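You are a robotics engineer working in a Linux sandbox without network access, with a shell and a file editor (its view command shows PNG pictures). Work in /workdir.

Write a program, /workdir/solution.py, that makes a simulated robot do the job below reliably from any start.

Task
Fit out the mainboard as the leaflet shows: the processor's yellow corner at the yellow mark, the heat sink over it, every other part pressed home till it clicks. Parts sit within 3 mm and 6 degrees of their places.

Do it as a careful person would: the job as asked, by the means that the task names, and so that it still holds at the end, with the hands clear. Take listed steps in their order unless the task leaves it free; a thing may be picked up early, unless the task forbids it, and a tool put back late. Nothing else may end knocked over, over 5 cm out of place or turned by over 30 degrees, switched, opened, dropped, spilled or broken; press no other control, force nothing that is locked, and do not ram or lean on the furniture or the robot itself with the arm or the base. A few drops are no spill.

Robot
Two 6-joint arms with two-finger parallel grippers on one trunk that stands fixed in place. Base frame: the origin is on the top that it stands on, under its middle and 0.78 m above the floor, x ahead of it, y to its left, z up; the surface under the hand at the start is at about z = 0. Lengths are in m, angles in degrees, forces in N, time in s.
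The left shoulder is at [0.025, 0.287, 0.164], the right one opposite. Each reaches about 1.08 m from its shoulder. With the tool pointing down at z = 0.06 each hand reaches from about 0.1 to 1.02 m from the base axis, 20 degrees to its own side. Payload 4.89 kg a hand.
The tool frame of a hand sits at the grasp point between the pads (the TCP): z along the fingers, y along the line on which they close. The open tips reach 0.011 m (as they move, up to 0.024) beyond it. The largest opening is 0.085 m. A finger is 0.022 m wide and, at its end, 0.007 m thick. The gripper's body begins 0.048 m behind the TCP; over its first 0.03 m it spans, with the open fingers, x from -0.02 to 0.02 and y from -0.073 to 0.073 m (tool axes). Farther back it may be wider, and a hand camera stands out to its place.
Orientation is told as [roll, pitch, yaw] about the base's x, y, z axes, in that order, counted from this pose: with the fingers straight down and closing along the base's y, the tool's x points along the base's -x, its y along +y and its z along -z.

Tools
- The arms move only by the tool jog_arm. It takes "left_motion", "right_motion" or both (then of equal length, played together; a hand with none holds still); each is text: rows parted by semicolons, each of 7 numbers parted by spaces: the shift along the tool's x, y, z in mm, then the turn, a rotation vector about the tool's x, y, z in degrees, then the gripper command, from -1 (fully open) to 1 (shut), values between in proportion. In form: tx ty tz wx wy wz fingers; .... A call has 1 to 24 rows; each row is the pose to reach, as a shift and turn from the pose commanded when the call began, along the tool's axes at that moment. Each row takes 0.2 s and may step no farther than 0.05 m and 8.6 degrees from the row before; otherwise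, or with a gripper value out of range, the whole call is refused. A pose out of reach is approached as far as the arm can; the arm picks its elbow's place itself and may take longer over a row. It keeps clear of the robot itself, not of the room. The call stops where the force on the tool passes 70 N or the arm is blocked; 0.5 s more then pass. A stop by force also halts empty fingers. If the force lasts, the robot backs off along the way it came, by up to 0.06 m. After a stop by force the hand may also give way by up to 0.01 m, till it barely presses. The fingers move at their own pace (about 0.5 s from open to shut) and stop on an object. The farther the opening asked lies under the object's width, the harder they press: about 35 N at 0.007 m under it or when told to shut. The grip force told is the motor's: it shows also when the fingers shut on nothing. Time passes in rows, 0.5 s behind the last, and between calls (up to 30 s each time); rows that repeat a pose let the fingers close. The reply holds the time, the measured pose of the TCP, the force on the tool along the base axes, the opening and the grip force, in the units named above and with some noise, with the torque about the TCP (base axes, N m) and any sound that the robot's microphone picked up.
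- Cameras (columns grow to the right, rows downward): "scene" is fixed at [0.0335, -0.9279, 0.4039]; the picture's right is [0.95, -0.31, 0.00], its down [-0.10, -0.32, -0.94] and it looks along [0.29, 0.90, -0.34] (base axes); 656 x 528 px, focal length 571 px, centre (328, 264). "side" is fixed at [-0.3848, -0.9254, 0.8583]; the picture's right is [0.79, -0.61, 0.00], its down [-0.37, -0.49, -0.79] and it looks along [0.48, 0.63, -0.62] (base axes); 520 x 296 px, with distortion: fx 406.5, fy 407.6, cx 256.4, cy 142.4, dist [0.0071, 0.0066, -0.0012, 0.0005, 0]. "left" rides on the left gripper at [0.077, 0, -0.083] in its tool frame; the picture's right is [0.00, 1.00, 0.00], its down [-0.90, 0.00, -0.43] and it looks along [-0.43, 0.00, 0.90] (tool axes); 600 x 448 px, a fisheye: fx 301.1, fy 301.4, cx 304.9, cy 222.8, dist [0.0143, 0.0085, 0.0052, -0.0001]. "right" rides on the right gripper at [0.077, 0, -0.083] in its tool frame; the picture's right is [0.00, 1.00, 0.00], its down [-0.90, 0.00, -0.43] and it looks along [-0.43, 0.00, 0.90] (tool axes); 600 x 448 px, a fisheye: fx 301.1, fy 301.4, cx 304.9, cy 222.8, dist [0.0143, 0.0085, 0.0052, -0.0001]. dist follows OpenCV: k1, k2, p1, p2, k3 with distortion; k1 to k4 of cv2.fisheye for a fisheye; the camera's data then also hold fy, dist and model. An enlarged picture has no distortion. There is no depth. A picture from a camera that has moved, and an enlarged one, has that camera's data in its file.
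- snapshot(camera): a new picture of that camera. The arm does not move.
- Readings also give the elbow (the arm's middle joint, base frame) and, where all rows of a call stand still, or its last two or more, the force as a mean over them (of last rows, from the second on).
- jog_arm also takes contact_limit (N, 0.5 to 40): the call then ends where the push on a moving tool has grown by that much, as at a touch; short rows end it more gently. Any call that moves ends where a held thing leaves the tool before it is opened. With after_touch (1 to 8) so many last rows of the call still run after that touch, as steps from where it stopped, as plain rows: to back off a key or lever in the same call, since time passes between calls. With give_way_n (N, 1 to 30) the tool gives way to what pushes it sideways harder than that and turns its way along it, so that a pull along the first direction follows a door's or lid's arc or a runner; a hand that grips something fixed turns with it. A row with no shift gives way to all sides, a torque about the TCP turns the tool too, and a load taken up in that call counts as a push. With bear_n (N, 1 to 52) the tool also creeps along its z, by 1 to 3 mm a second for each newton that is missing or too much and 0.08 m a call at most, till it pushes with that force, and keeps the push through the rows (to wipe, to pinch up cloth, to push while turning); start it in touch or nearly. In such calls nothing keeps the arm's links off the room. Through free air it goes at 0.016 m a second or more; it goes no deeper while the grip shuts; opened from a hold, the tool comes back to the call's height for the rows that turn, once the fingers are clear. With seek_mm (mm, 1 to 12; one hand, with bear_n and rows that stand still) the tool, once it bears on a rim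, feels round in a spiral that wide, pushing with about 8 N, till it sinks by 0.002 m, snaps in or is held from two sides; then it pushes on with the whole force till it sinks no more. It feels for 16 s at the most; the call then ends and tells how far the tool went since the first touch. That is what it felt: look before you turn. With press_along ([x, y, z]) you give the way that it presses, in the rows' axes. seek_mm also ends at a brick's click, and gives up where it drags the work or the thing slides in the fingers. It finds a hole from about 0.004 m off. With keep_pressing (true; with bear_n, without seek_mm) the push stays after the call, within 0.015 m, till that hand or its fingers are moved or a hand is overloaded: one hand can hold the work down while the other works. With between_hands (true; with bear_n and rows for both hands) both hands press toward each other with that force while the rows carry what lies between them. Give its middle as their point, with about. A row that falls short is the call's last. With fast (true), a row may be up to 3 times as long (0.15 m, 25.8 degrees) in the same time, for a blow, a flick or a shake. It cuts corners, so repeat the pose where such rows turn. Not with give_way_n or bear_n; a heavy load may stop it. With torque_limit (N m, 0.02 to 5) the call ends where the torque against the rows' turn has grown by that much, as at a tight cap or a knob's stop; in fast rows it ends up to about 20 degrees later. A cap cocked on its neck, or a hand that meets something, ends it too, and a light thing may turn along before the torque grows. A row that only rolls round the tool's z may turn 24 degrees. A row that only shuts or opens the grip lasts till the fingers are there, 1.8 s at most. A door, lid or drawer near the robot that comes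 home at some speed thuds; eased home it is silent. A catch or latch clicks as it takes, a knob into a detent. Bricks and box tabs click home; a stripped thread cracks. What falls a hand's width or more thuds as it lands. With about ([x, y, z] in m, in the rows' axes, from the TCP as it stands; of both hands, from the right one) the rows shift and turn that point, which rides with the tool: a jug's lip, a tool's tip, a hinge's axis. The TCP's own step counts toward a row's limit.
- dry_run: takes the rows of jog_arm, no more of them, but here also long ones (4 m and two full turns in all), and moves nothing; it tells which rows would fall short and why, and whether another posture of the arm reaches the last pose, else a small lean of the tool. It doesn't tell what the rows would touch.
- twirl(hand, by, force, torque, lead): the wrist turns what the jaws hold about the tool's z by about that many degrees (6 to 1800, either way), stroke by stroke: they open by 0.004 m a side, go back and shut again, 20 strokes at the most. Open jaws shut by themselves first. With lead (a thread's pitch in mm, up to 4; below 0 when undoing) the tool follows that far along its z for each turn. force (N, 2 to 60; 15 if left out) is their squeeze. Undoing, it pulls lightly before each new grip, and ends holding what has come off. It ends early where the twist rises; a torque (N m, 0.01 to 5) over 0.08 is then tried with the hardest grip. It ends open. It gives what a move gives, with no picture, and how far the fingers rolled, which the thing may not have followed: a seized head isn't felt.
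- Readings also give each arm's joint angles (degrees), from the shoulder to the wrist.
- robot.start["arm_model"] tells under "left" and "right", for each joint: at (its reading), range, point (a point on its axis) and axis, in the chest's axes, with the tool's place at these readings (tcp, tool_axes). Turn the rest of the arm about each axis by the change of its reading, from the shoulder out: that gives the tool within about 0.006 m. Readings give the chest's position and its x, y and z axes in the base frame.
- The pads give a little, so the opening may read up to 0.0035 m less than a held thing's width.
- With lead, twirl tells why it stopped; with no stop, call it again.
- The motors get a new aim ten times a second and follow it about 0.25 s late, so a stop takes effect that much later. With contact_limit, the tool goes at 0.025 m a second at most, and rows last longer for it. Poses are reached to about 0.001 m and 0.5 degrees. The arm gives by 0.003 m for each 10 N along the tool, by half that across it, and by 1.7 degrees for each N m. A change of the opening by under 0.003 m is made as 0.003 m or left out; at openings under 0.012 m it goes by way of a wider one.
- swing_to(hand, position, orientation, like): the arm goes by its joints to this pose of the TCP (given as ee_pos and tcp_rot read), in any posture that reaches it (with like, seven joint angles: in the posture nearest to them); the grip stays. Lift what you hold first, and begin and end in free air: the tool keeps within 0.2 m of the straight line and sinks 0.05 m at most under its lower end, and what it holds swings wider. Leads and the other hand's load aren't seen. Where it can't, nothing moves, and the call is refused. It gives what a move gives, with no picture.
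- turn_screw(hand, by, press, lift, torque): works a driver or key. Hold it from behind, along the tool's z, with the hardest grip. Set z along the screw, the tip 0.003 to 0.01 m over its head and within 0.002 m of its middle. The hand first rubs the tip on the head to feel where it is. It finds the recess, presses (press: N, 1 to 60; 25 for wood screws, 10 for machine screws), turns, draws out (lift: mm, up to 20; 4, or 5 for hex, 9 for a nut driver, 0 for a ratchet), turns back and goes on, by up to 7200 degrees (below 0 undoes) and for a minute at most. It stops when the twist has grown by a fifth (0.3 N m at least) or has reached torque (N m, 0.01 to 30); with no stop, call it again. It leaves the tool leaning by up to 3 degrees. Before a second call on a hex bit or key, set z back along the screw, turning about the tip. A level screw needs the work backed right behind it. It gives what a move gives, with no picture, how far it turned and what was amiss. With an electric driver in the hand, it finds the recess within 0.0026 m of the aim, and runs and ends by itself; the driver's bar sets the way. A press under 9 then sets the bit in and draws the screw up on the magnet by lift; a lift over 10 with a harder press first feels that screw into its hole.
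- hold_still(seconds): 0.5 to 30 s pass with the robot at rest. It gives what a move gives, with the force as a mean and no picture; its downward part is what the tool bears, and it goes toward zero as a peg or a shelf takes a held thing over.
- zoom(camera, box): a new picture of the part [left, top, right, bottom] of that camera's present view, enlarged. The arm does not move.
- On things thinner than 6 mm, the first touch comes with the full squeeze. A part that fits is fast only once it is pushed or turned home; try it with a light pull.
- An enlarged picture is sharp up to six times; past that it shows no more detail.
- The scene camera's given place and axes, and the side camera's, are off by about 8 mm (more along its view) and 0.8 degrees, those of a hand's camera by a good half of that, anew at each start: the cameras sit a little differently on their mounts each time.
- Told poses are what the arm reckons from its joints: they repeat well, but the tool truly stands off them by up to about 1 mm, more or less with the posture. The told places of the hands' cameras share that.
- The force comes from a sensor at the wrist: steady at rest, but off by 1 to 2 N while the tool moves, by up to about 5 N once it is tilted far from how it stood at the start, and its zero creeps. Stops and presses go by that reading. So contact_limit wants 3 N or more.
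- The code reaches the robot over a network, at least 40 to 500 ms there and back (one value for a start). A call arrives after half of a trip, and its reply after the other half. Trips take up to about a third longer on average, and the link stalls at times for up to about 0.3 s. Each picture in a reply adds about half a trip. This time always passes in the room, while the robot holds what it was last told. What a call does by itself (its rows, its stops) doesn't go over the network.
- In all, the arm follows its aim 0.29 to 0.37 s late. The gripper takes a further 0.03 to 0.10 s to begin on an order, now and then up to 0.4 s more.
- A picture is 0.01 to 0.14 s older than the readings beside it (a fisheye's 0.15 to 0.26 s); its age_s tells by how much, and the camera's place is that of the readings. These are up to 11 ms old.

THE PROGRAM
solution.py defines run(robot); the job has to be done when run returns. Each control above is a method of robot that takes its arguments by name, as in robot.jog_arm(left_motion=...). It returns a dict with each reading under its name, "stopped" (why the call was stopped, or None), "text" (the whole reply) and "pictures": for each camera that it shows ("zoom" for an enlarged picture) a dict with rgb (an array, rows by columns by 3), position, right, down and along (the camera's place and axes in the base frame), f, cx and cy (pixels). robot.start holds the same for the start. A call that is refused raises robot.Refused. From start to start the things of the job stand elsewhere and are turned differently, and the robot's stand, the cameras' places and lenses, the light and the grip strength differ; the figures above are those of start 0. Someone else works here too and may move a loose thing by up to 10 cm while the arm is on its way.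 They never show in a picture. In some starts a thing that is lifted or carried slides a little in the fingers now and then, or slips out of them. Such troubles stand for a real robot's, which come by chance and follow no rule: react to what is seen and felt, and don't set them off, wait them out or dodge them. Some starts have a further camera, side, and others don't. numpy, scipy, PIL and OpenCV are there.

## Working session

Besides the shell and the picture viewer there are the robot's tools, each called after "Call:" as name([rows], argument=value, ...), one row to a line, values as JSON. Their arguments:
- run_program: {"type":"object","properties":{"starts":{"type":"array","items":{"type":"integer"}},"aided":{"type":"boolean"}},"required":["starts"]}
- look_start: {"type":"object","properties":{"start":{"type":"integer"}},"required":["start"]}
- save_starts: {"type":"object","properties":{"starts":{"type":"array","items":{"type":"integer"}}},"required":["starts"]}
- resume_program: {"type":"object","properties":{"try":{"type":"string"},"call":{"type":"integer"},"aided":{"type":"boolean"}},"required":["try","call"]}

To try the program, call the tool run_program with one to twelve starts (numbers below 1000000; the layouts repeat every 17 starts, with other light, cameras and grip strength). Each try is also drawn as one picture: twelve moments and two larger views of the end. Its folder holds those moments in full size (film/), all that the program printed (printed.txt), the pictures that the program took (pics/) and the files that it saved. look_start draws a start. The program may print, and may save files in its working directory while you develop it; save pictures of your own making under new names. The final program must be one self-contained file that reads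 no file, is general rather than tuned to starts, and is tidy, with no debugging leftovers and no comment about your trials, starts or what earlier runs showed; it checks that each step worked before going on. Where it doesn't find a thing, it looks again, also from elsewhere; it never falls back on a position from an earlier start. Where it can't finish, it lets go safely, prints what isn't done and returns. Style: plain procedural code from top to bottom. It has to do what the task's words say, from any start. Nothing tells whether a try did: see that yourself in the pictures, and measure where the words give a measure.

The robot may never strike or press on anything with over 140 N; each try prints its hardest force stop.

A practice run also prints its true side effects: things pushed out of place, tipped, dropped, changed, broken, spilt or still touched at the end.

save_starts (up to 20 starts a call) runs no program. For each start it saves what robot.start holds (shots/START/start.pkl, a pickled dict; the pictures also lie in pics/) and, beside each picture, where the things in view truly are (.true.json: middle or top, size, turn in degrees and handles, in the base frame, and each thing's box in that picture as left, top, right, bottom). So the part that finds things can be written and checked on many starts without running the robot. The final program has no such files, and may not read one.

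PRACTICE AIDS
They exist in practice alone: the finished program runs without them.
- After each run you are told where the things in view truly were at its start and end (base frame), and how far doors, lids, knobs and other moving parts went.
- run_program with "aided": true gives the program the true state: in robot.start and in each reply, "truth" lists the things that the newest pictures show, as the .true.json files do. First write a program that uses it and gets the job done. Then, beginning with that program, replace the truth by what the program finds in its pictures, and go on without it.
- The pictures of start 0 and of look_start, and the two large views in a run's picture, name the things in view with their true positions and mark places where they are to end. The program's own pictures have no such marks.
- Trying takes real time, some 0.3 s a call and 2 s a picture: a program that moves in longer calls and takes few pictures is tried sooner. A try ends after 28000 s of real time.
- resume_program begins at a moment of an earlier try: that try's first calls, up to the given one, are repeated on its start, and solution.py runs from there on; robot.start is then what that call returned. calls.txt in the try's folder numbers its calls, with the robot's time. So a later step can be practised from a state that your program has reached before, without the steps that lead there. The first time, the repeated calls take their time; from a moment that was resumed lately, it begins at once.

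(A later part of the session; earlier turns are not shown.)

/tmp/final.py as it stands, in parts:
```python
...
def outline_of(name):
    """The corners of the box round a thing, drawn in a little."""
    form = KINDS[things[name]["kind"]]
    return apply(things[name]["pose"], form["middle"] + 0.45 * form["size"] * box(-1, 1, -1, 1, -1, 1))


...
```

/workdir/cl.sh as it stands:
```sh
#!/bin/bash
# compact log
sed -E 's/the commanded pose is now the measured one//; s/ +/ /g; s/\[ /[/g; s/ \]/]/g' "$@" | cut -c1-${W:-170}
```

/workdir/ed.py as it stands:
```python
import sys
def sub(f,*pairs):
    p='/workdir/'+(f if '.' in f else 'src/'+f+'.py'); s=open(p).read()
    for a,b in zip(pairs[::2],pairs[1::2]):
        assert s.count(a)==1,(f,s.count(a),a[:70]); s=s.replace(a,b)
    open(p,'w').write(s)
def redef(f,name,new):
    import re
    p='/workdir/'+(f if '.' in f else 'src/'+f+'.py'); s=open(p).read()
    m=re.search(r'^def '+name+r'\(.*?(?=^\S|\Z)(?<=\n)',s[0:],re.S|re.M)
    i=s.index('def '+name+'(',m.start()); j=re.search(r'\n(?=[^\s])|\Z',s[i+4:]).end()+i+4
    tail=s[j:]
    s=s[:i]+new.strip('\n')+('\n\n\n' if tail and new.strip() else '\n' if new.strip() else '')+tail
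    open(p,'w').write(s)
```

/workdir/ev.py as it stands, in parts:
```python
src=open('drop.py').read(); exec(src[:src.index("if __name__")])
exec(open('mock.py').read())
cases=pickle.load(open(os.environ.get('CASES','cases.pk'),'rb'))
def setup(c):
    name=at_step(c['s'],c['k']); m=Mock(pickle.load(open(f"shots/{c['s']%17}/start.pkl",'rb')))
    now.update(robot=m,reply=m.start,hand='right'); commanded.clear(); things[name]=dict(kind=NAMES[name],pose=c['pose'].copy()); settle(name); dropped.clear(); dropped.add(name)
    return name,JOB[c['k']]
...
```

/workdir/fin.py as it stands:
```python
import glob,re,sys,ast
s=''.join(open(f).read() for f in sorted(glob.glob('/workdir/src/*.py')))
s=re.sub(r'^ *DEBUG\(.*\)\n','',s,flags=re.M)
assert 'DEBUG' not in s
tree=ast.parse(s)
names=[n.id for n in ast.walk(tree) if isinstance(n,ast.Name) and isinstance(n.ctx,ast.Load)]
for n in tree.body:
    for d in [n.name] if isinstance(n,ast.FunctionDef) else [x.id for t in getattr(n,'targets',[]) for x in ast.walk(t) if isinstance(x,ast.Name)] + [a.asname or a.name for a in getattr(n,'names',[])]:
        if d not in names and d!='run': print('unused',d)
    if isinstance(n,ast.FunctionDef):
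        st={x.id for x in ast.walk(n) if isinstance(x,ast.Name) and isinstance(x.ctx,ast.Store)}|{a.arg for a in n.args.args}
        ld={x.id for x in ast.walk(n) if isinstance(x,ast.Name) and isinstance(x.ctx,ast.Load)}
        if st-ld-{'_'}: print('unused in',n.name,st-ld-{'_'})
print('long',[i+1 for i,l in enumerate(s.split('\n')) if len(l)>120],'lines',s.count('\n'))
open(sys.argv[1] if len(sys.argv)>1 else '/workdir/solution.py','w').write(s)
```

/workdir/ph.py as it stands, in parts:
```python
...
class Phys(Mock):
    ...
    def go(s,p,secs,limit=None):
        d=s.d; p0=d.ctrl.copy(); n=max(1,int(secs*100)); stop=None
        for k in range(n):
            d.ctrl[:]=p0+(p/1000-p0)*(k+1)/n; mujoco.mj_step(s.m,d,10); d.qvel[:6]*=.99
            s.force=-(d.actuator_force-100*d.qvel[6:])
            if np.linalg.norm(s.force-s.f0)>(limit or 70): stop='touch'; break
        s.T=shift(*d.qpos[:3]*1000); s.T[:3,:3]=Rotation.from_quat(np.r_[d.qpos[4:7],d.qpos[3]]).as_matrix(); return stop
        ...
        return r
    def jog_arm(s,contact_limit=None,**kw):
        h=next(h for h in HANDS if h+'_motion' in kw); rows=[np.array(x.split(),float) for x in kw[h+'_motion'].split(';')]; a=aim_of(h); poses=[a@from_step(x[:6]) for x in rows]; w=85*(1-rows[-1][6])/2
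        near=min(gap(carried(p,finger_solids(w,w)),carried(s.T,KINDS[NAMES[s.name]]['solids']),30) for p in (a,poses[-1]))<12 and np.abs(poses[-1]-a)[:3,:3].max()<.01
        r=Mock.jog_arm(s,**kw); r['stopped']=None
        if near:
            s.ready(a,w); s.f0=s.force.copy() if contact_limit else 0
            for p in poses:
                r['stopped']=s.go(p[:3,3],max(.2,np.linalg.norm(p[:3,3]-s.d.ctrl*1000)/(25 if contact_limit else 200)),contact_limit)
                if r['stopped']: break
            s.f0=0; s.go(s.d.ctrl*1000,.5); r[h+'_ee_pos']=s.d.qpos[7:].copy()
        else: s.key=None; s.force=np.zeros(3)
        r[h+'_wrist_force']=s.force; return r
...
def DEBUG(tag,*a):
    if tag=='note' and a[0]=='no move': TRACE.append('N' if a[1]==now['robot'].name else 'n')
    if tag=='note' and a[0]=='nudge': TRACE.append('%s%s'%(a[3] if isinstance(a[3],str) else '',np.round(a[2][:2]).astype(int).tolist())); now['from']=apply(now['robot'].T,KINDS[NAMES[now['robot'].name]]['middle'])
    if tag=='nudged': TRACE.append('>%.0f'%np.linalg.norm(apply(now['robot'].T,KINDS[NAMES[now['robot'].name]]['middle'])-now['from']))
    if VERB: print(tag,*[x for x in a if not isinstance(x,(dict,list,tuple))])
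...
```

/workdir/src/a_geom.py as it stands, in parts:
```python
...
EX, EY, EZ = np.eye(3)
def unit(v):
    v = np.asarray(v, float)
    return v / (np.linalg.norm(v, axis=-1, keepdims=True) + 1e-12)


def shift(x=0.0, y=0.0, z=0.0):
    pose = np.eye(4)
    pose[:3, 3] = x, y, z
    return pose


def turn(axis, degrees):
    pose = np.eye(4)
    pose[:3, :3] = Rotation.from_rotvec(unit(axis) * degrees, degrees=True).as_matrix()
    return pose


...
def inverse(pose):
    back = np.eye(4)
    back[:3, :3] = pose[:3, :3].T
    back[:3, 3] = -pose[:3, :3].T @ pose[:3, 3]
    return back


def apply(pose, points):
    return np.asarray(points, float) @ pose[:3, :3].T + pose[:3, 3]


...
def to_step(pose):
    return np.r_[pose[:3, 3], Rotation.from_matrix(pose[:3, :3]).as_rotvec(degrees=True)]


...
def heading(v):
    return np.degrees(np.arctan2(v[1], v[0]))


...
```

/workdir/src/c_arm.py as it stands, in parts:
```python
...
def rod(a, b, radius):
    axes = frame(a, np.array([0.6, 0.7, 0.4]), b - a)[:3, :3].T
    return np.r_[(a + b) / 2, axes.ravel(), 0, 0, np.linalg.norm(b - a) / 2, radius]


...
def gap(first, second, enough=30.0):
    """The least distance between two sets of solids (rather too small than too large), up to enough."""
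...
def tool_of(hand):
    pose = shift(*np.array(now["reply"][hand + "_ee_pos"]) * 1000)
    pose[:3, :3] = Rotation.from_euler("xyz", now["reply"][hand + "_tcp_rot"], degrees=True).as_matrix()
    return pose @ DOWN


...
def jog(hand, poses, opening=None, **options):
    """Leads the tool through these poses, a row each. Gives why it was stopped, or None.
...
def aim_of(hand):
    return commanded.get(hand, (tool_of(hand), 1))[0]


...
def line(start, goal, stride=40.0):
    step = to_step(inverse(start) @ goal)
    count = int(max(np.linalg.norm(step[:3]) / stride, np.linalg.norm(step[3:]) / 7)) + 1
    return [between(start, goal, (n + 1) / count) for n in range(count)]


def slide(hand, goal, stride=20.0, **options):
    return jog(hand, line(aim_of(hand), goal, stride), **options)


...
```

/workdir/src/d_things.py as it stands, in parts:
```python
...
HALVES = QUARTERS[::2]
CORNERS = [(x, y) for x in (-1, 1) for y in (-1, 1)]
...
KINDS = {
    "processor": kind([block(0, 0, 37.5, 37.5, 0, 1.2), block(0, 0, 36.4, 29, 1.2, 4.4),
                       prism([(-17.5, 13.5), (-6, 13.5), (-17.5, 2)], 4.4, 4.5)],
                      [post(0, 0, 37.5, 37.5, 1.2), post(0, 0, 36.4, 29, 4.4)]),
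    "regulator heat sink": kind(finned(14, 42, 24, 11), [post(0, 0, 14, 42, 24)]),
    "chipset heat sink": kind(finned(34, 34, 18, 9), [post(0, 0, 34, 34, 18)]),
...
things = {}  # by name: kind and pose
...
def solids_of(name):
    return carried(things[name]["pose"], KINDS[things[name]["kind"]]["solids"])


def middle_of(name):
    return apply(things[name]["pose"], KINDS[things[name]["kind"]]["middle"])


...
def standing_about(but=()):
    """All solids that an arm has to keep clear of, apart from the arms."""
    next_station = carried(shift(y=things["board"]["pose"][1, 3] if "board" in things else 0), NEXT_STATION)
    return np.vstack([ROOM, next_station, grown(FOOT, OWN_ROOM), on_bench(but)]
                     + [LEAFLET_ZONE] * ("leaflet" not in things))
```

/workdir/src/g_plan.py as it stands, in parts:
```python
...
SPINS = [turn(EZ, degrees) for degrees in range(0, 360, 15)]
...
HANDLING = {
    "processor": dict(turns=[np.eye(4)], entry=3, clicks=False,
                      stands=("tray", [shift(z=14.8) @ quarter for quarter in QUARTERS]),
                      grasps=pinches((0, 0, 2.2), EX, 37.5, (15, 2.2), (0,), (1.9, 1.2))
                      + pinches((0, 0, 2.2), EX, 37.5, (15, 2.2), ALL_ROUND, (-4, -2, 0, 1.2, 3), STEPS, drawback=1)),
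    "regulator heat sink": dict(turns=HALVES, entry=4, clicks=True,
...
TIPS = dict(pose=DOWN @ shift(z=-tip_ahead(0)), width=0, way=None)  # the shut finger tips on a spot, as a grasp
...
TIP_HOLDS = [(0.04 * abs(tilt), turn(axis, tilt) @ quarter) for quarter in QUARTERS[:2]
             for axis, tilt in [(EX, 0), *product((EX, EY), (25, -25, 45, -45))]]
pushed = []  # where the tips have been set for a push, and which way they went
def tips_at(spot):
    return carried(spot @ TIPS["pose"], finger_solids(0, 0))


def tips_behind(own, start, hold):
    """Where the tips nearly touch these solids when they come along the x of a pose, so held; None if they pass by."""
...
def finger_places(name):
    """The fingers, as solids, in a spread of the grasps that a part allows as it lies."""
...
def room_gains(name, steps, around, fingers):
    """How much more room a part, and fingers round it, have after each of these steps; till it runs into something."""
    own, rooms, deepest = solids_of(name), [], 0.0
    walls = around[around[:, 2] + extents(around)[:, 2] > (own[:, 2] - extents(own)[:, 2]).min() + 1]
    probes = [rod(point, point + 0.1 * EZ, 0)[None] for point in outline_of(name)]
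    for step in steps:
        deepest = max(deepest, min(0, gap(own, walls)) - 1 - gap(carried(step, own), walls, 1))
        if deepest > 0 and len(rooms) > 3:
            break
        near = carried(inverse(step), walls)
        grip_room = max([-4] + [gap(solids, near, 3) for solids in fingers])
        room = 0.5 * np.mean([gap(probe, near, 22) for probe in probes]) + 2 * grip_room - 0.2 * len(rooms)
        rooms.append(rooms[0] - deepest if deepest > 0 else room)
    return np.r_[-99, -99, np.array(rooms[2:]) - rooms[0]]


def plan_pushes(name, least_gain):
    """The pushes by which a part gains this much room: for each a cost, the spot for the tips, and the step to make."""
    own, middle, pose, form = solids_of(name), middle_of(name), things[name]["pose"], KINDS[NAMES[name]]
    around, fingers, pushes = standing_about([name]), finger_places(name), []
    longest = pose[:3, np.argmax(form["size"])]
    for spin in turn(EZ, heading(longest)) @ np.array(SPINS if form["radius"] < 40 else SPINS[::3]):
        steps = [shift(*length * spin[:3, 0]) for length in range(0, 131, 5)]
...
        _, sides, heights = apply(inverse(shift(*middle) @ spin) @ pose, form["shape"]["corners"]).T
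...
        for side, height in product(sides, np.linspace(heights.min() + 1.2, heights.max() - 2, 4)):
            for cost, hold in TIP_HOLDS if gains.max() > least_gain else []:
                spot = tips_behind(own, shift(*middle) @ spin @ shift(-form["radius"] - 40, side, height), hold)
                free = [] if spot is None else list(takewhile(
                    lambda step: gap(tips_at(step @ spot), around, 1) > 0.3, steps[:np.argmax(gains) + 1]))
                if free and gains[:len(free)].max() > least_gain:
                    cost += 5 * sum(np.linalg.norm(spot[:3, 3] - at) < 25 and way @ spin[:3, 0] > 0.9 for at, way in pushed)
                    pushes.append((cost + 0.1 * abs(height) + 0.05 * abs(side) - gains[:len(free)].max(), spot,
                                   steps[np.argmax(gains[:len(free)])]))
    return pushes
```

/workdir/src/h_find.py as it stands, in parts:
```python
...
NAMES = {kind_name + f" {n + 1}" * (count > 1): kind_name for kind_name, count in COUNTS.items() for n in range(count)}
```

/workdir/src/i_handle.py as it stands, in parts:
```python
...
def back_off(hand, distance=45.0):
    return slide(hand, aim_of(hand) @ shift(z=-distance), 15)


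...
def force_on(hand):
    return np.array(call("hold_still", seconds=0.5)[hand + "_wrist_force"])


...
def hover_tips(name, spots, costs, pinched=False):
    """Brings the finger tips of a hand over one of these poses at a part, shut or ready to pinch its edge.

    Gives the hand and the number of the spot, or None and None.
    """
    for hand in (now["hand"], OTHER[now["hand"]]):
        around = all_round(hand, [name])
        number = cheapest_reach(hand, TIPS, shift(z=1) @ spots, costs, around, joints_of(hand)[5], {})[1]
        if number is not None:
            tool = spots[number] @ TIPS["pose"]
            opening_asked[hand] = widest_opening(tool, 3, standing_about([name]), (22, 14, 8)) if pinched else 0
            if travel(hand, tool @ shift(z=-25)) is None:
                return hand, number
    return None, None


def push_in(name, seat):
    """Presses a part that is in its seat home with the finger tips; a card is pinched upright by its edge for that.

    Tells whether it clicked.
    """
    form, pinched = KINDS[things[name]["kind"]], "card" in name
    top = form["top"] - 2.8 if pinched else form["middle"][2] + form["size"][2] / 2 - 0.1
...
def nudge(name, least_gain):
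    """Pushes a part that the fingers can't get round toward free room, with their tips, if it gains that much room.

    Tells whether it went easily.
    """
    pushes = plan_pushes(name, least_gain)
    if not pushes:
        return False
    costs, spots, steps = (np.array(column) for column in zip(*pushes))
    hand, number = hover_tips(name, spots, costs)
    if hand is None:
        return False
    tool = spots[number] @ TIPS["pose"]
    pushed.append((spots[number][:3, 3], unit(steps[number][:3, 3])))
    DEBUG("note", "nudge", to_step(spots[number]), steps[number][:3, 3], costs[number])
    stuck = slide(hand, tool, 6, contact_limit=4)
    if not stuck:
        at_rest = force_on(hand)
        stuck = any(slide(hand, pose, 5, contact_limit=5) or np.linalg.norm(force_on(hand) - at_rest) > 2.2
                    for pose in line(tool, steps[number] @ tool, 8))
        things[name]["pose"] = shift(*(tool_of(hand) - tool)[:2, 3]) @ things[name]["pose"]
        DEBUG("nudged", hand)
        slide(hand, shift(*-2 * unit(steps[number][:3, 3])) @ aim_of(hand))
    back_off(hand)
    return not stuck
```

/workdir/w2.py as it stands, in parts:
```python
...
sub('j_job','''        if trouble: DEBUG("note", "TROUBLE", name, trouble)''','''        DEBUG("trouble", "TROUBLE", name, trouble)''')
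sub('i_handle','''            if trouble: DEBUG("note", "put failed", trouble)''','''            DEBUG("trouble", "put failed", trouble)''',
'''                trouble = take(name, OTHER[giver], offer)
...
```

Call:
run_program(starts=[3,4,5], aided=true)

```text
start 3: the program ran to its end; ended at 94 s after 74 calls; force stops 0; side effects: none; picture: runs/040_start3/film.png
truly, at the start (base frame, m): processor middle [0.28, -0.272, 0.017], turned -90.0 degrees; round heat sink middle [0.504, -0.301, 0.018], turned -54.0 degrees; chipset heat sink middle [0.127, -0.291, 0.009], turned 59.0 degrees; regulator heat sink middle [0.324, -0.223, 0.007], turned -1.0 degrees; regulator heat sink middle [0.331, -0.38, 0.02], turned -90.0 degrees; coin cell middle [0.28, -0.33, 0.017], turned -90.0 degrees; beeper middle [0.167, -0.374, 0.007], turned 23.0 degrees; red memory stick middle [0.233, 0.239, 0.026], turned -78.0 degrees; red memory stick middle [0.239, 0.213, 0.026], turned -78.0 degrees; red memory stick middle [0.244, 0.186, 0.026], turned -78.0 degrees; red memory stick middle [0.249, 0.16, 0.026], turned -78.0 degrees; push pin middle [0.212, -0.287, 0.007], turned 150.0 degrees; push pin middle [0.521, -0.409, 0.007], turned 104.0 degrees; push pin middle [0.445, -0.415, 0.007], turned 47.0 degrees; push pin middle [0.334, -0.275, 0.015], turned 115.0 degrees; processor fan middle [0.396, -0.514, 0.008], turned -127.0 degrees
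truly, at the end (base frame, m): processor middle [0.28, -0.272, 0.017], turned -90.0 degrees; round heat sink middle [0.504, -0.301, 0.018], turned -54.0 degrees; chipset heat sink middle [0.127, -0.291, 0.009], turned 59.0 degrees; regulator heat sink middle [0.324, -0.223, 0.007], turned -1.0 degrees; regulator heat sink middle [0.331, -0.38, 0.02], turned -90.0 degrees; coin cell middle [0.299, -0.061, 0.014], turned -47.0 degrees; beeper middle [0.167, -0.374, 0.007], turned 23.0 degrees; red memory stick middle [0.233, 0.239, 0.026], turned -78.0 degrees; red memory stick middle [0.239, 0.213, 0.026], turned -78.0 degrees; red memory stick middle [0.244, 0.186, 0.026], turned -78.0 degrees; red memory stick middle [0.249, 0.16, 0.026], turned -78.0 degrees; push pin middle [0.212, -0.287, 0.007], turned 150.0 degrees; push pin middle [0.521, -0.409, 0.007], turned 104.0 degrees; push pin middle [0.445, -0.415, 0.007], turned 47.0 degrees; push pin middle [0.335, -0.274, 0.015], turned 25.0 degrees; processor fan middle [0.396, -0.514, 0.008], turned -127.0 degrees

start 4: the program ran to its end; ended at 78 s after 67 calls; force stops 0; side effects: none; picture: runs/040_start4/film.png
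truly, at the start (base frame, m): processor middle [0.28, -0.222, 0.017], turned -90.0 degrees; round heat sink middle [0.471, -0.227, 0.018], turned -90.0 degrees; chipset heat sink middle [0.117, -0.258, 0.009], turned 144.0 degrees; regulator heat sink middle [0.185, -0.105, 0.007], turned -10.0 degrees; regulator heat sink middle [0.331, -0.33, 0.02], turned -90.0 degrees; coin cell middle [0.28, -0.28, 0.017], turned -90.0 degrees; beeper middle [0.465, -0.396, 0.007], turned 173.0 degrees; red memory stick middle [0.32, 0.285, 0.026], turned -88.0 degrees; red memory stick middle [0.321, 0.258, 0.026], turned -88.0 degrees; red memory stick middle [0.322, 0.231, 0.026], turned -88.0 degrees; red memory stick middle [0.323, 0.204, 0.026], turned -88.0 degrees; push pin middle [0.099, -0.061, 0.007], turned -3.0 degrees; push pin middle [0.574, -0.401, 0.007], turned -108.0 degrees; push pin middle [0.534, -0.315, 0.007], turned 145.0 degrees; push pin middle [0.513, -0.366, 0.007], turned -27.0 degrees; processor fan middle [0.33, -0.436, 0.008], turned -84.0 degrees
truly, at the end (base frame, m): processor middle [0.28, -0.222, 0.017], turned -90.0 degrees; round heat sink middle [0.471, -0.227, 0.018], turned -90.0 degrees; chipset heat sink middle [0.117, -0.258, 0.009], turned 144.0 degrees; regulator heat sink middle [0.185, -0.105, 0.007], turned -10.0 degrees; regulator heat sink middle [0.331, -0.33, 0.02], turned -90.0 degrees; coin cell middle [0.28, -0.28, 0.017], turned -90.0 degrees; beeper middle [0.465, -0.396, 0.007], turned 173.0 degrees; red memory stick middle [0.32, 0.285, 0.026], turned -88.0 degrees; red memory stick middle [0.321, 0.258, 0.026], turned -88.0 degrees; red memory stick middle [0.322, 0.231, 0.026], turned -88.0 degrees; red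 memory stick middle [0.323, 0.204, 0.026], turned -88.0 degrees; push pin middle [0.099, -0.061, 0.007], turned -3.0 degrees; push pin middle [0.574, -0.401, 0.007], turned -108.0 degrees; push pin middle [0.288, -0.01, 0.019], turned -175.0 degrees; push pin middle [0.513, -0.366, 0.007], turned -27.0 degrees; processor fan middle [0.33, -0.436, 0.008], turned -84.0 degrees

start 5: the program ran to its end; ended at 115 s after 68 calls; force stops 0; side effects: none; picture: runs/040_start5/film.png
truly, at the start (base frame, m): processor middle [0.273, -0.312, 0.017], turned -90.0 degrees; round heat sink middle [0.49, -0.336, 0.018], turned -83.0 degrees; chipset heat sink middle [0.152, -0.533, 0.009], turned 150.0 degrees; regulator heat sink middle [0.324, -0.34, 0.02], turned -90.0 degrees; regulator heat sink middle [0.334, -0.404, 0.015], turned 6.0 degrees; coin cell middle [0.273, -0.37, 0.017], turned -90.0 degrees; beeper middle [0.188, -0.352, 0.007], turned -169.0 degrees; red memory stick middle [0.249, 0.164, 0.026], turned -98.0 degrees; red memory stick middle [0.246, 0.137, 0.026], turned -98.0 degrees; red memory stick middle [0.242, 0.11, 0.026], turned -98.0 degrees; red memory stick middle [0.238, 0.084, 0.026], turned -98.0 degrees; push pin middle [0.146, -0.113, 0.007], turned 68.0 degrees; push pin middle [0.258, -0.533, 0.007], turned 146.0 degrees; push pin middle [0.51, -0.478, 0.007], turned 57.0 degrees; push pin middle [0.462, -0.544, 0.007], turned 130.0 degrees; processor fan middle [0.585, -0.441, 0.008], turned -160.0 degrees
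truly, at the end (base frame, m): processor middle [0.273, -0.312, 0.017], turned -90.0 degrees; round heat sink middle [0.49, -0.336, 0.018], turned -83.0 degrees; chipset heat sink middle [0.152, -0.533, 0.009], turned 150.0 degrees; regulator heat sink middle [0.324, -0.34, 0.02], turned -90.0 degrees; regulator heat sink middle [0.334, -0.404, 0.015], turned 6.0 degrees; coin cell middle [0.278, -0.146, 0.014], turned -28.0 degrees; beeper middle [0.188, -0.352, 0.007], turned -169.0 degrees; red memory stick middle [0.249, 0.164, 0.026], turned -98.0 degrees; red memory stick middle [0.246, 0.137, 0.026], turned -98.0 degrees; red memory stick middle [0.242, 0.11, 0.026], turned -98.0 degrees; red memory stick middle [0.238, 0.084, 0.026], turned -98.0 degrees; push pin middle [0.146, -0.113, 0.007], turned 68.0 degrees; push pin middle [0.258, -0.533, 0.007], turned 146.0 degrees; push pin middle [0.51, -0.478, 0.007], turned 57.0 degrees; push pin middle [0.462, -0.544, 0.007], turned 130.0 degrees; processor fan middle [0.585, -0.441, 0.008], turned -160.0 degrees
```

```bash
cd /workdir && for s in 3 4 5; do echo == $s; grep -v "_pre_\|down \|shut \|lifted" runs/040_start$s/log.txt | W=200 ./cl.sh; done
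```

```text
== 3
[12] 001_close_coincell 2 [1.59, 1.59, 1.59] at [279. -330.1 16.4] up [0. -0. 1.] x [0.99 0.16 -0.] TRUE- [1. 0.1 0.6] tilt 0
[12] == PLAN coin cell right (1, -30, 1) cost 4.30 to board [-105. -12. 12. -0. -0. -135.] cpu 3
[25] note load 0.7
[25] None
[33] open [292.1 -59.4 38.2] F [1.1 0.7 -1.1] w 30.3 
[40] 004_close_coincell 2 [1.39, 1.38, 1.38] at [290.2 -62. 13.6] up [0. 0. 1.] x [-1. -0.01 0.] TRUE- [-0.2 -0. 0.4] tilt 0
[46] tips [290.6 -61.8 39.] F [-0.1 -0.1 1.] w 0.0 touch 
[49] dragged [289.7 -55.4 39.] F [-0.3 -22.5 7.5] w 0.0 
[49] 3 (0, 12) 0 : [0.1038, -0.374, 0.5839]|right joints allow a turn about the tool's z of: [220.0, -120.0]|chest position: [0.0001, 0.0, 0.1638]|chest axes: [[1.0, 0.0, 0.0001], [0.0, 1.0, 0.0], [-0
[50] true TRUE- [-1.2 2. 0.4] tilt 0
[55] 005_close_coincell 2 [1.16, 1.15, 1.05] at [289.5 -59.8 13.3] up [0. 0. 1.] x [-0.73 -0.68 0.] TRUE- [-0.5 -0.2 0.7] tilt 0
[62] tips [289.2 -60.2 39.1] F [0.3 0.2 0.7] w 0.0 touch 
[65] dragged [301.2 -60.2 38.7] F [-2.7 -1.3 6.3] w 0.0 
[65] 6 (12, 0) 0 w: [0.1059, -0.375, 0.584]|right joints allow a turn about the tool's z of: [210.0, -130.0]|chest position: [0.0001, 0.0, 0.1638]|chest axes: [[1.0, 0.0, 0.0001], [0.0, 1.0, 0.0], [-0
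[66] true TRUE- [9.5 0.8 0.4] tilt 0
[71] 006_close_coincell 2 [1.16, 1.13, 1.1] at [298.3 -59. 13.8] up [-0. -0. 1.] x [-0.61 -0.79 -0.] TRUE- [0.7 0. 0.2] tilt 0
[71] no hover
[78] 007_close_coincell 2 [1.08, 1.04, 1.02] at [299.5 -59.4 13.] up [-0. -0. 1.] x [0.51 0.86 0.] TRUE- [-0.5 0.4 1.] tilt 0
[85] tips [302.6 -70.6 38.4] F [0.2 0.6 2.2] w 0.0 touch 
[87] dragged [302.2 -83.3 35.9] F [-0.8 1.5 1.7] w 0.0 
[87] 4 (0, -12) 25 t_elbow: [0.087, -0.4029, 0.5881]|right joints allow a turn about the tool's z of: [170.0, -180.0]|chest position: [0.0001, 0.0, 0.1638]|chest axes: [[1.0, 0.0, 0.0], [0.0, 1.0, 0.0
[89] true TRUE- [-0.5 -1.6 0.4] tilt 0
[94] 008_close_coincell 2 [1.28, 1.22, 1.2] at [298.6 -61. 11.8] up [-0. -0. 1.] x [-0.09 -1. -0.] TRUE- [0.4 -0. 2.2] tilt 0
== 4
[9] 001_close_pin1 2 [0.96, 0.96, 0.91] at [533.9 -315.3 7.] up [0.82 -0.58 -0.] x [-0. 0. -1.] TRUE- [0.1 0.3 0.] tilt 90
[9] == PLAN push pin 1 right (1, -90, 1) cost 1.86 to board [-100. -5. 20. 69. 69. -69.] cpu 2
[20] None
[28] open [295.7 -20.9 43.3] F [-0.4 0. 0.3] w 18.2 
[34] 004_close_pin1 2 [1.0, 0.99, 0.99] at [296. -8.8 20.9] up [0.01 -0.98 -0.22] x [0.21 0.21 -0.95] TRUE- [0. -0.2 1.1] tilt 102
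[40] tips [296.5 -8.9 51.7] F [-0.4 -0.1 1.5] w 0.0 touch 
[42] dragged [295.6 2.9 49.4] F [0.2 0. 0.4] w 0.0 
[42] 3 (0, 12) 0 ight_elbow: [0.1241, -0.3459, 0.578]|right joints allow a turn about the tool's z of: [140.0, -200.0]|chest position: [0.0, 0.0, 0.1641]|chest axes: [[1.0, 0.0, 0.0], [0.0, 1.0, 0.0],
[43] true TRUE- [-4. 1.8 -1.9] tilt 90
[48] 005_close_pin1 2 [1.07, 1.06, 0.98] at [291.8 -7. 18.1] up [-0.01 -1. -0.] x [0. 0. -1.] TRUE- [0.2 0. 0.9] tilt 90
[54] tips [292.1 -6.6 48.7] F [-0.5 0.8 1.3] w 0.0 touch 
[56] dragged [292.1 -17.9 48.7] F [-0.8 3.8 6.2] w 0.0 
[56] 6 (0, -12) 0 ow: [0.1141, -0.3601, 0.5809]|right joints allow a turn about the tool's z of: [230.0, -110.0]|chest position: [0.0, 0.0, 0.1641]|chest axes: [[1.0, 0.0, 0.0001], [0.0, 1.0, 0.0], [-
[57] true TRUE- [0.2 -2. 0.9] tilt 90
[62] 006_close_pin1 2 [1.08, 1.08, 1.08] at [291.6 -8.9 17.8] up [0. -1. 0.] x [0. -0. -1.] TRUE- [0.4 -0.1 1.2] tilt 90
[69] tips [291.7 -9. 48.9] F [-0.6 -0.1 1.4] w 0.0 touch 
[71] dragged [299.2 -9. 48.8] F [-1. -0.8 3.8] w 0.0 
[71] 3 (8, 0) 0 ght_elbow: [0.1211, -0.3518, 0.5791]|right joints allow a turn about the tool's z of: [140.0, -200.0]|chest position: [0.0, 0.0, 0.1641]|chest axes: [[1.0, 0.0, 0.0], [0.0, 1.0, 0.0], 
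[72] true TRUE- [-3.6 -1.1 1.2] tilt 90
[78] 007_close_pin1 2 [1.08, 1.05, 1.05] at [287.6 -9.9 18.6] up [0.09 -1. -0.] x [0. 0. -1.] TRUE- [0.4 -0.1 0.4] tilt 90
== 5
[15] 001_close_coincell 2 [1.89, 1.88, 1.88] at [272.5 -370.2 16.4] up [0. 0. 1.] x [0.98 0.2 -0.] TRUE- [0.5 0.2 0.6] tilt 0
[15] == PLAN coin cell right (1, -30, 1) cost 4.06 to board [-121. -47. 18. 0. 0. -45.] cpu 3
[32] note load 0.2
[32] None
[43] open [270.1 -144.1 42.6] F [-0.6 -0.1 -1.6] w 24.5 
[52] 004_close_coincell 2 [1.31, 1.3, 1.26] at [273.6 -147.9 14.3] up [-0. 0. 1.] x [-0.99 0.13 -0.] TRUE- [0.4 0.9 -0.3] tilt 0
[60] tips [273.7 -147.6 39.1] F [0.3 -0.1 1.] w 0.0 touch 
[63] dragged [285.6 -148.3 38.8] F [-2. -0.1 3.9] w 0.0 
[63] 3 (12, 0) 0 |right joints allow a turn about the tool's z of: [140.0, -200.0]|chest position: [0.0001, -0.0001, 0.164]|chest axes: [[1.0, 0.0, 0.0], [0.0, 1.0, 0.0], [0.0, 0.0, 1.0]]|head pan, ti
[64] true TRUE- [2.4 -0.1 0.4] tilt 0
[72] 005_close_coincell 2 [1.35, 1.28, 1.22] at [275.4 -147.7 12.9] up [-0. -0. 1.] x [-0.5 -0.87 -0.] TRUE- [0.6 -0.3 1.1] tilt 0
[80] tips [275.6 -147.2 38.8] F [-0.3 0.2 1.7] w 0.0 touch 
[83] dragged [278.2 -140.1 39.] F [-5.8 -14.9 5.6] w 0.0 
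[83] 4 (5, 12) 0 |right joints allow a turn about the tool's z of: [140.0, -200.0]|chest position: [0.0001, -0.0001, 0.164]|chest axes: [[1.0, 0.0, 0.0], [0.0, 1.0, 0.0], [0.0, 0.0, 1.0]]|head pan, ti
[85] true TRUE- [2.6 2.7 4.4] tilt 156
[94] 006_close_coincell 2 [1.16, 1.14, 1.14] at [277.7 -145.9 18.6] up [-0.29 0.4 -0.87] x [0. 0.91 0.41] TRUE- [0.3 0.9 -0.6] tilt 156
[101] tips [277.6 -145.8 46.2] F [-0.2 0.3 0.5] w 0.0 touch 
[104] dragged [277.9 -134. 43.9] F [0.2 -0.4 0.5] w 0.0 
[104] 6 (0, 12) 0]|right joints allow a turn about the tool's z of: [260.0, -80.0]|chest position: [0.0001, -0.0001, 0.164]|chest axes: [[1.0, 0.0, 0.0], [0.0, 1.0, 0.0], [0.0, 0.0, 1.0]]|head pan, ti
[106] true TRUE- [0.3 -0.1 -4.6] tilt 180
[114] 007_close_coincell 2 [1.3, 1.28, 1.25] at [278.1 -146.7 13.6] up [-0. 0. -1.] x [-0.58 0.82 0.] TRUE- [-0.1 0.7 0.4] tilt 180
```

```bash
cd /workdir && python3 - <<'EOF'
exec(open('ed.py').read())
redef('g_plan','plan_pushes','''def tip_spots(name, start):
    """Where the tips can be set to move a part along the x of a pose at its middle: behind it, or on it if it is flat.

    Gives for each a cost, the spot, and how hard they are to bear down there.
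    """
    pose, form, spots = things[name]["pose"], KINDS[NAMES[name]], []
    _, sides, heights = apply(inverse(start) @ pose, form["shape"]["corners"]).T
    sides = (0, 0.4 * sides.min(), 0.4 * sides.max()) if np.ptp(sides) > 40 else (0, -5, 5)
    levels = np.linspace(heights.min() + 1.2, heights.max() - 2, min(4, 1 + int(np.ptp(heights) / 4)))
    for side, height, (cost, hold) in product(sides, levels, TIP_HOLDS):
        spot = tips_behind(solids_of(name), start @ shift(-form["radius"] - 40, side, height), hold)
        spots += [] if spot is None else [(cost + 0.1 * abs(height) + 0.05 * abs(side), spot, 0)]
    for aside, spin in product([(0, 0), *CORNERS], SPINS[:12:2] if np.ptp(heights) < 7 else []):
        spots.append((2 + abs(aside[0]), start @ shift(*4 * np.array(aside), heights.max()) @ spin, 6))
    return spots


def plan_pushes(name, least_gain):
    """The pushes that gain a part this much room: for each a cost, the tips' spot, the load on them, and the step."""
    around, fingers, pushes = standing_about([name]), finger_places(name), []
    form = KINDS[NAMES[name]]
    lengthwise = turn(EZ, heading(things[name]["pose"][:3, np.argmax(form["size"])]))
    for spin in lengthwise @ np.array(SPINS if form["radius"] < 40 else SPINS[::3]):
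        steps = [shift(*length * spin[:3, 0]) for length in range(0, 131, 5)]
        gains = room_gains(name, steps, around, fingers)
        for cost, spot, load in tip_spots(name, shift(*middle_of(name)) @ spin) if gains.max() > least_gain else []:
            free = takewhile(lambda step: gap(tips_at(step @ spot), around, 1) > 0.3, steps[:6 if load else len(gains)])
            best = np.argmax(np.r_[-99, gains[1:len(list(free))]])
            if gains[best] > least_gain:
                tried = sum(np.linalg.norm(spot[:3, 3] - at) < 25 and way @ spin[:3, 0] > 0.9 for at, way in pushed)
                pushes += [(cost + 5 * tried - gains[best], spot @ half, load, steps[best]) for half in HALVES]
    return pushes
''')
sub('i_handle','costs, spots, steps = (','costs, spots, loads, steps = (','''    tool = spots[number] @ TIPS["pose"]
    pushed.append((spots[number][:3, 3], unit(steps[number][:3, 3])))
    DEBUG("note", "nudge", to_step(spots[number]), steps[number][:3, 3], costs[number])
    stuck = slide(hand, tool, 6, contact_limit=4)
    if not stuck:
        at_rest = force_on(hand)
        stuck = any(slide(hand, pose, 5, contact_limit=5) or np.linalg.norm(force_on(hand) - at_rest) > 2.2
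                    for pose in line(tool, steps[number] @ tool, 8))
        things[name]["pose"] = shift(*(tool_of(hand) - tool)[:2, 3]) @ things[name]["pose"]
        DEBUG("nudged", hand)
        slide(hand, shift(*-2 * unit(steps[number][:3, 3])) @ aim_of(hand))
    back_off(hand)
''','''    tool, load, step = spots[number] @ TIPS["pose"], float(loads[number]), steps[number]
    pushed.append((spots[number][:3, 3], unit(step[:3, 3])))
    DEBUG("note", "nudge", to_step(spots[number]), step[:3, 3], "drag" if load else "")
    stuck = slide(hand, tool @ shift(z=load / 2), 6, contact_limit=4) and not load
    if load:
        jog(hand, [aim_of(hand)] * 3 + line(aim_of(hand), step @ aim_of(hand), 2), bear_n=load)
    elif not stuck:
        at_rest = force_on(hand)
        stuck = any(slide(hand, pose, 5, contact_limit=5) or np.linalg.norm(force_on(hand) - at_rest) > 2.2
                    for pose in line(tool, step @ tool, 8))
        slide(hand, shift(*-2 * unit(step[:3, 3])) @ aim_of(hand))
    things[name]["pose"] = shift(*(tool_of(hand) - tool)[:2, 3]) @ things[name]["pose"]
    DEBUG("nudged", hand)
    back_off(hand)
''')
sub('ph.py','def jog_arm(s,contact_limit=None,**kw):','def jog_arm(s,contact_limit=None,bear_n=0,**kw):',"""            for p in poses:
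""","""            for p in poses:
                if bear_n: p=p.copy(); p[2,3]=s.d.qpos[9]*1000-bear_n/3.3
""","""            s.f0=0; s.go(s.d.ctrl*1000,.5);""","""            if r['stopped'] or bear_n: s.d.ctrl[:]=s.d.qpos[7:]
            s.f0=0; s.go(s.d.ctrl*1000,.5);""")
EOF
export OMP_NUM_THREADS=1 OPENBLAS_NUM_THREADS=1; SEL="[233,89,161,17,162,94]"; (timeout 400 python3 ph.py 0 2 "$SEL" > ev6.txt 2>&1 & timeout 400 python3 ph.py 1 2 "$SEL" > ev7.txt 2>&1; wait); cat ev6.txt ev7.txt | sort -k2,2 | ./cl.sh
```

```text
233 coincell FAIL 226s [-121. -47. 14.] [-0. -0. 1.] -> [-121. -47. 14.] NNNNNNNNNNN
89 coincell FAIL 246s [-107. -51. 14.] [-0. -0. 1.] -> [-126. -51. 14.] NNN[2,-10]>6NN[-8,-6]>8N[-2,-10]>4NNNNN
```

```bash
cd /workdir && python3 - <<'EOF'
exec(open('ed.py').read())
sub('g_plan','''    probes = [rod(point, point + 0.1 * EZ, 0)[None] for point in outline_of(name)]
''','''    probes = [rod(point, point + 0.1 * EZ, 0)[None] for point in outline_of(name)]
    if HANDLING[NAMES[name]]["turns"] is SPINS:
        radius, _, length = KINDS[NAMES[name]]["size"] / 2
        reach = max(0.1, length - radius) * things[name]["pose"][:3, 2]
        own = rod(middle_of(name) - reach, middle_of(name) + reach, radius)[None]
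''','around, 1) > 0.3, steps','around, 1) > 0, steps')
EOF
cat > t38.py <<'EOF'
src=open('ev.py').read(); exec(src[:src.rindex("if __name__")])
for i in map(int,sys.argv[1:]):
    name,step=setup(cases[i]); print(i,apply(inverse(things['board']['pose']),middle_of(name)).round(1)); t=time.time()
    around,fingers=standing_about([name]),finger_places(name); print(len(fingers))
    for k,spin in enumerate(SPINS):
        steps = [shift(*length * spin[:3, 0]) for length in range(0, 131, 5)]
        g=room_gains(name,steps,around,fingers); sp=tip_spots(name,shift(*middle_of(name))@spin)
        free=[(len(list(takewhile(lambda step: gap(tips_at(step @ spot), around, 1) > 0, steps[:len(g)]))),load) for c,spot,load in sp]
        print(k*15,g[2:12].round(0),len(sp),'push',max([n for n,l in free if not l]+[0]),'drag',max([n for n,l in free if l]+[0]))
    print('%.0fs'%(time.time()-t))
EOF
python3 t38.py 233
```

```text
233 [-120.7  -47.3   13.6]
241
0 [-1. -0.] 62 push 0 drag 3
15 [3. 7.] 62 push 0 drag 3
30 [-1. -1.] 60 push 0 drag 3
45 [-4. -4.] 60 push 0 drag 4
60 [-6. -6.] 61 push 0 drag 4
75 [-8. -8.] 60 push 0 drag 1
90 [ -9. -10.] 62 push 0 drag 1
105 [ -8. -11.] 62 push 0 drag 1
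120 [-6. -9.] 60 push 0 drag 2
135 [-4. -7.] 60 push 0 drag 1
150 [-2. -6.] 61 push 0 drag 2
165 [-3. -6.] 60 push 2 drag 1
180 [-3. -8.] 62 push 3 drag 1
195 [-3. -8.] 62 push 2 drag 1
210 [-2. -6.] 60 push 2 drag 2
225 [-3. -6.] 60 push 3 drag 1
240 [-4. -9.] 61 push 1 drag 2
255 [-4. -8.] 60 push 0 drag 1
270 [-3. -8.] 62 push 0 drag 1
285 [-3. -8.] 62 push 0 drag 1
300 [-2. -6.] 60 push 0 drag 1
315 [-0. -4.] 60 push 0 drag 1
330 [-0. -1.] 61 push 0 drag 2
345 [-1. -2.] 60 push 0 drag 2
4s
```

```bash
cd /workdir && wc -l src/*.py && python3 fin.py /tmp/final.py; ls; ls runs 2>/dev/null | tail -5
```

```text
   129 src/a_geom.py
   130 src/b_fit.py
   253 src/c_arm.py
   159 src/d_things.py
   143 src/e_move.py
   107 src/f_look.py
   425 src/g_plan.py
   117 src/h_calib.py
   377 src/h_find.py
   421 src/i_handle.py
   353 src/j_job.py
  2614 total
long [975, 1193] lines 2568
__pycache__
a1.py
a2.py
a3.py
a4.py
ba.py
bak
base.py
cache.pk
cal_left_1.npy
cal_right_1.npy
cases.pk
cl.sh
dbg.py
dev.py
drop.py
e1.py
e2.py
e3.py
e4.py
e5.py
e6.py
e7.py
ed.py
ev.py
ev0.txt
ev1.txt
ev2.txt
ev3.txt
ev4.txt
ev5.txt
ev6.txt
ev7.txt
fin.py
g.png
g1.png
grid.py
hard.txt
lib.py
log.txt
m1.py
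m2.py
m3.py
meas.py
mk.sh
mkcache.py
mock.py
mock_out.txt
mont.py
noroute.pk
p1.py
par.sh
ph.py
pics
probe2.pk
probe3.pk
q1.py
q10.py
q11.py
q12.py
q13.py
q2.py
q3.py
q4.py
q5.py
q6.py
q7.py
q8.py
q9.py
runs
s1.py
shots
show.sh
solution.py
src
st1.py
start0
sumlog.py
sweep.py
t1.py
t10.py
t11.py
t12.py
t13.py
t14.py
t15.py
t16.py
t2.py
t20.py
t21.py
t22.py
t23.py
t24.py
t25.py
t26.py
t27.py
t28.py
t29.py
t3.py
t30.py
t31.py
t33.py
t34.py
t35.py
t36.py
t37.py
t38.py
t4.py
t5.py
t6.py
t7.py
t8.py
t9.py
v
w1.py
w2.py
w3.py
wrap.py
x1.py
x2.py
x3.py
x4.py
x5.py
x6.py
x_common.py
xcache.py
xdrop.py
039_start118
039_start119
040_start3
040_start4
040_start5
```

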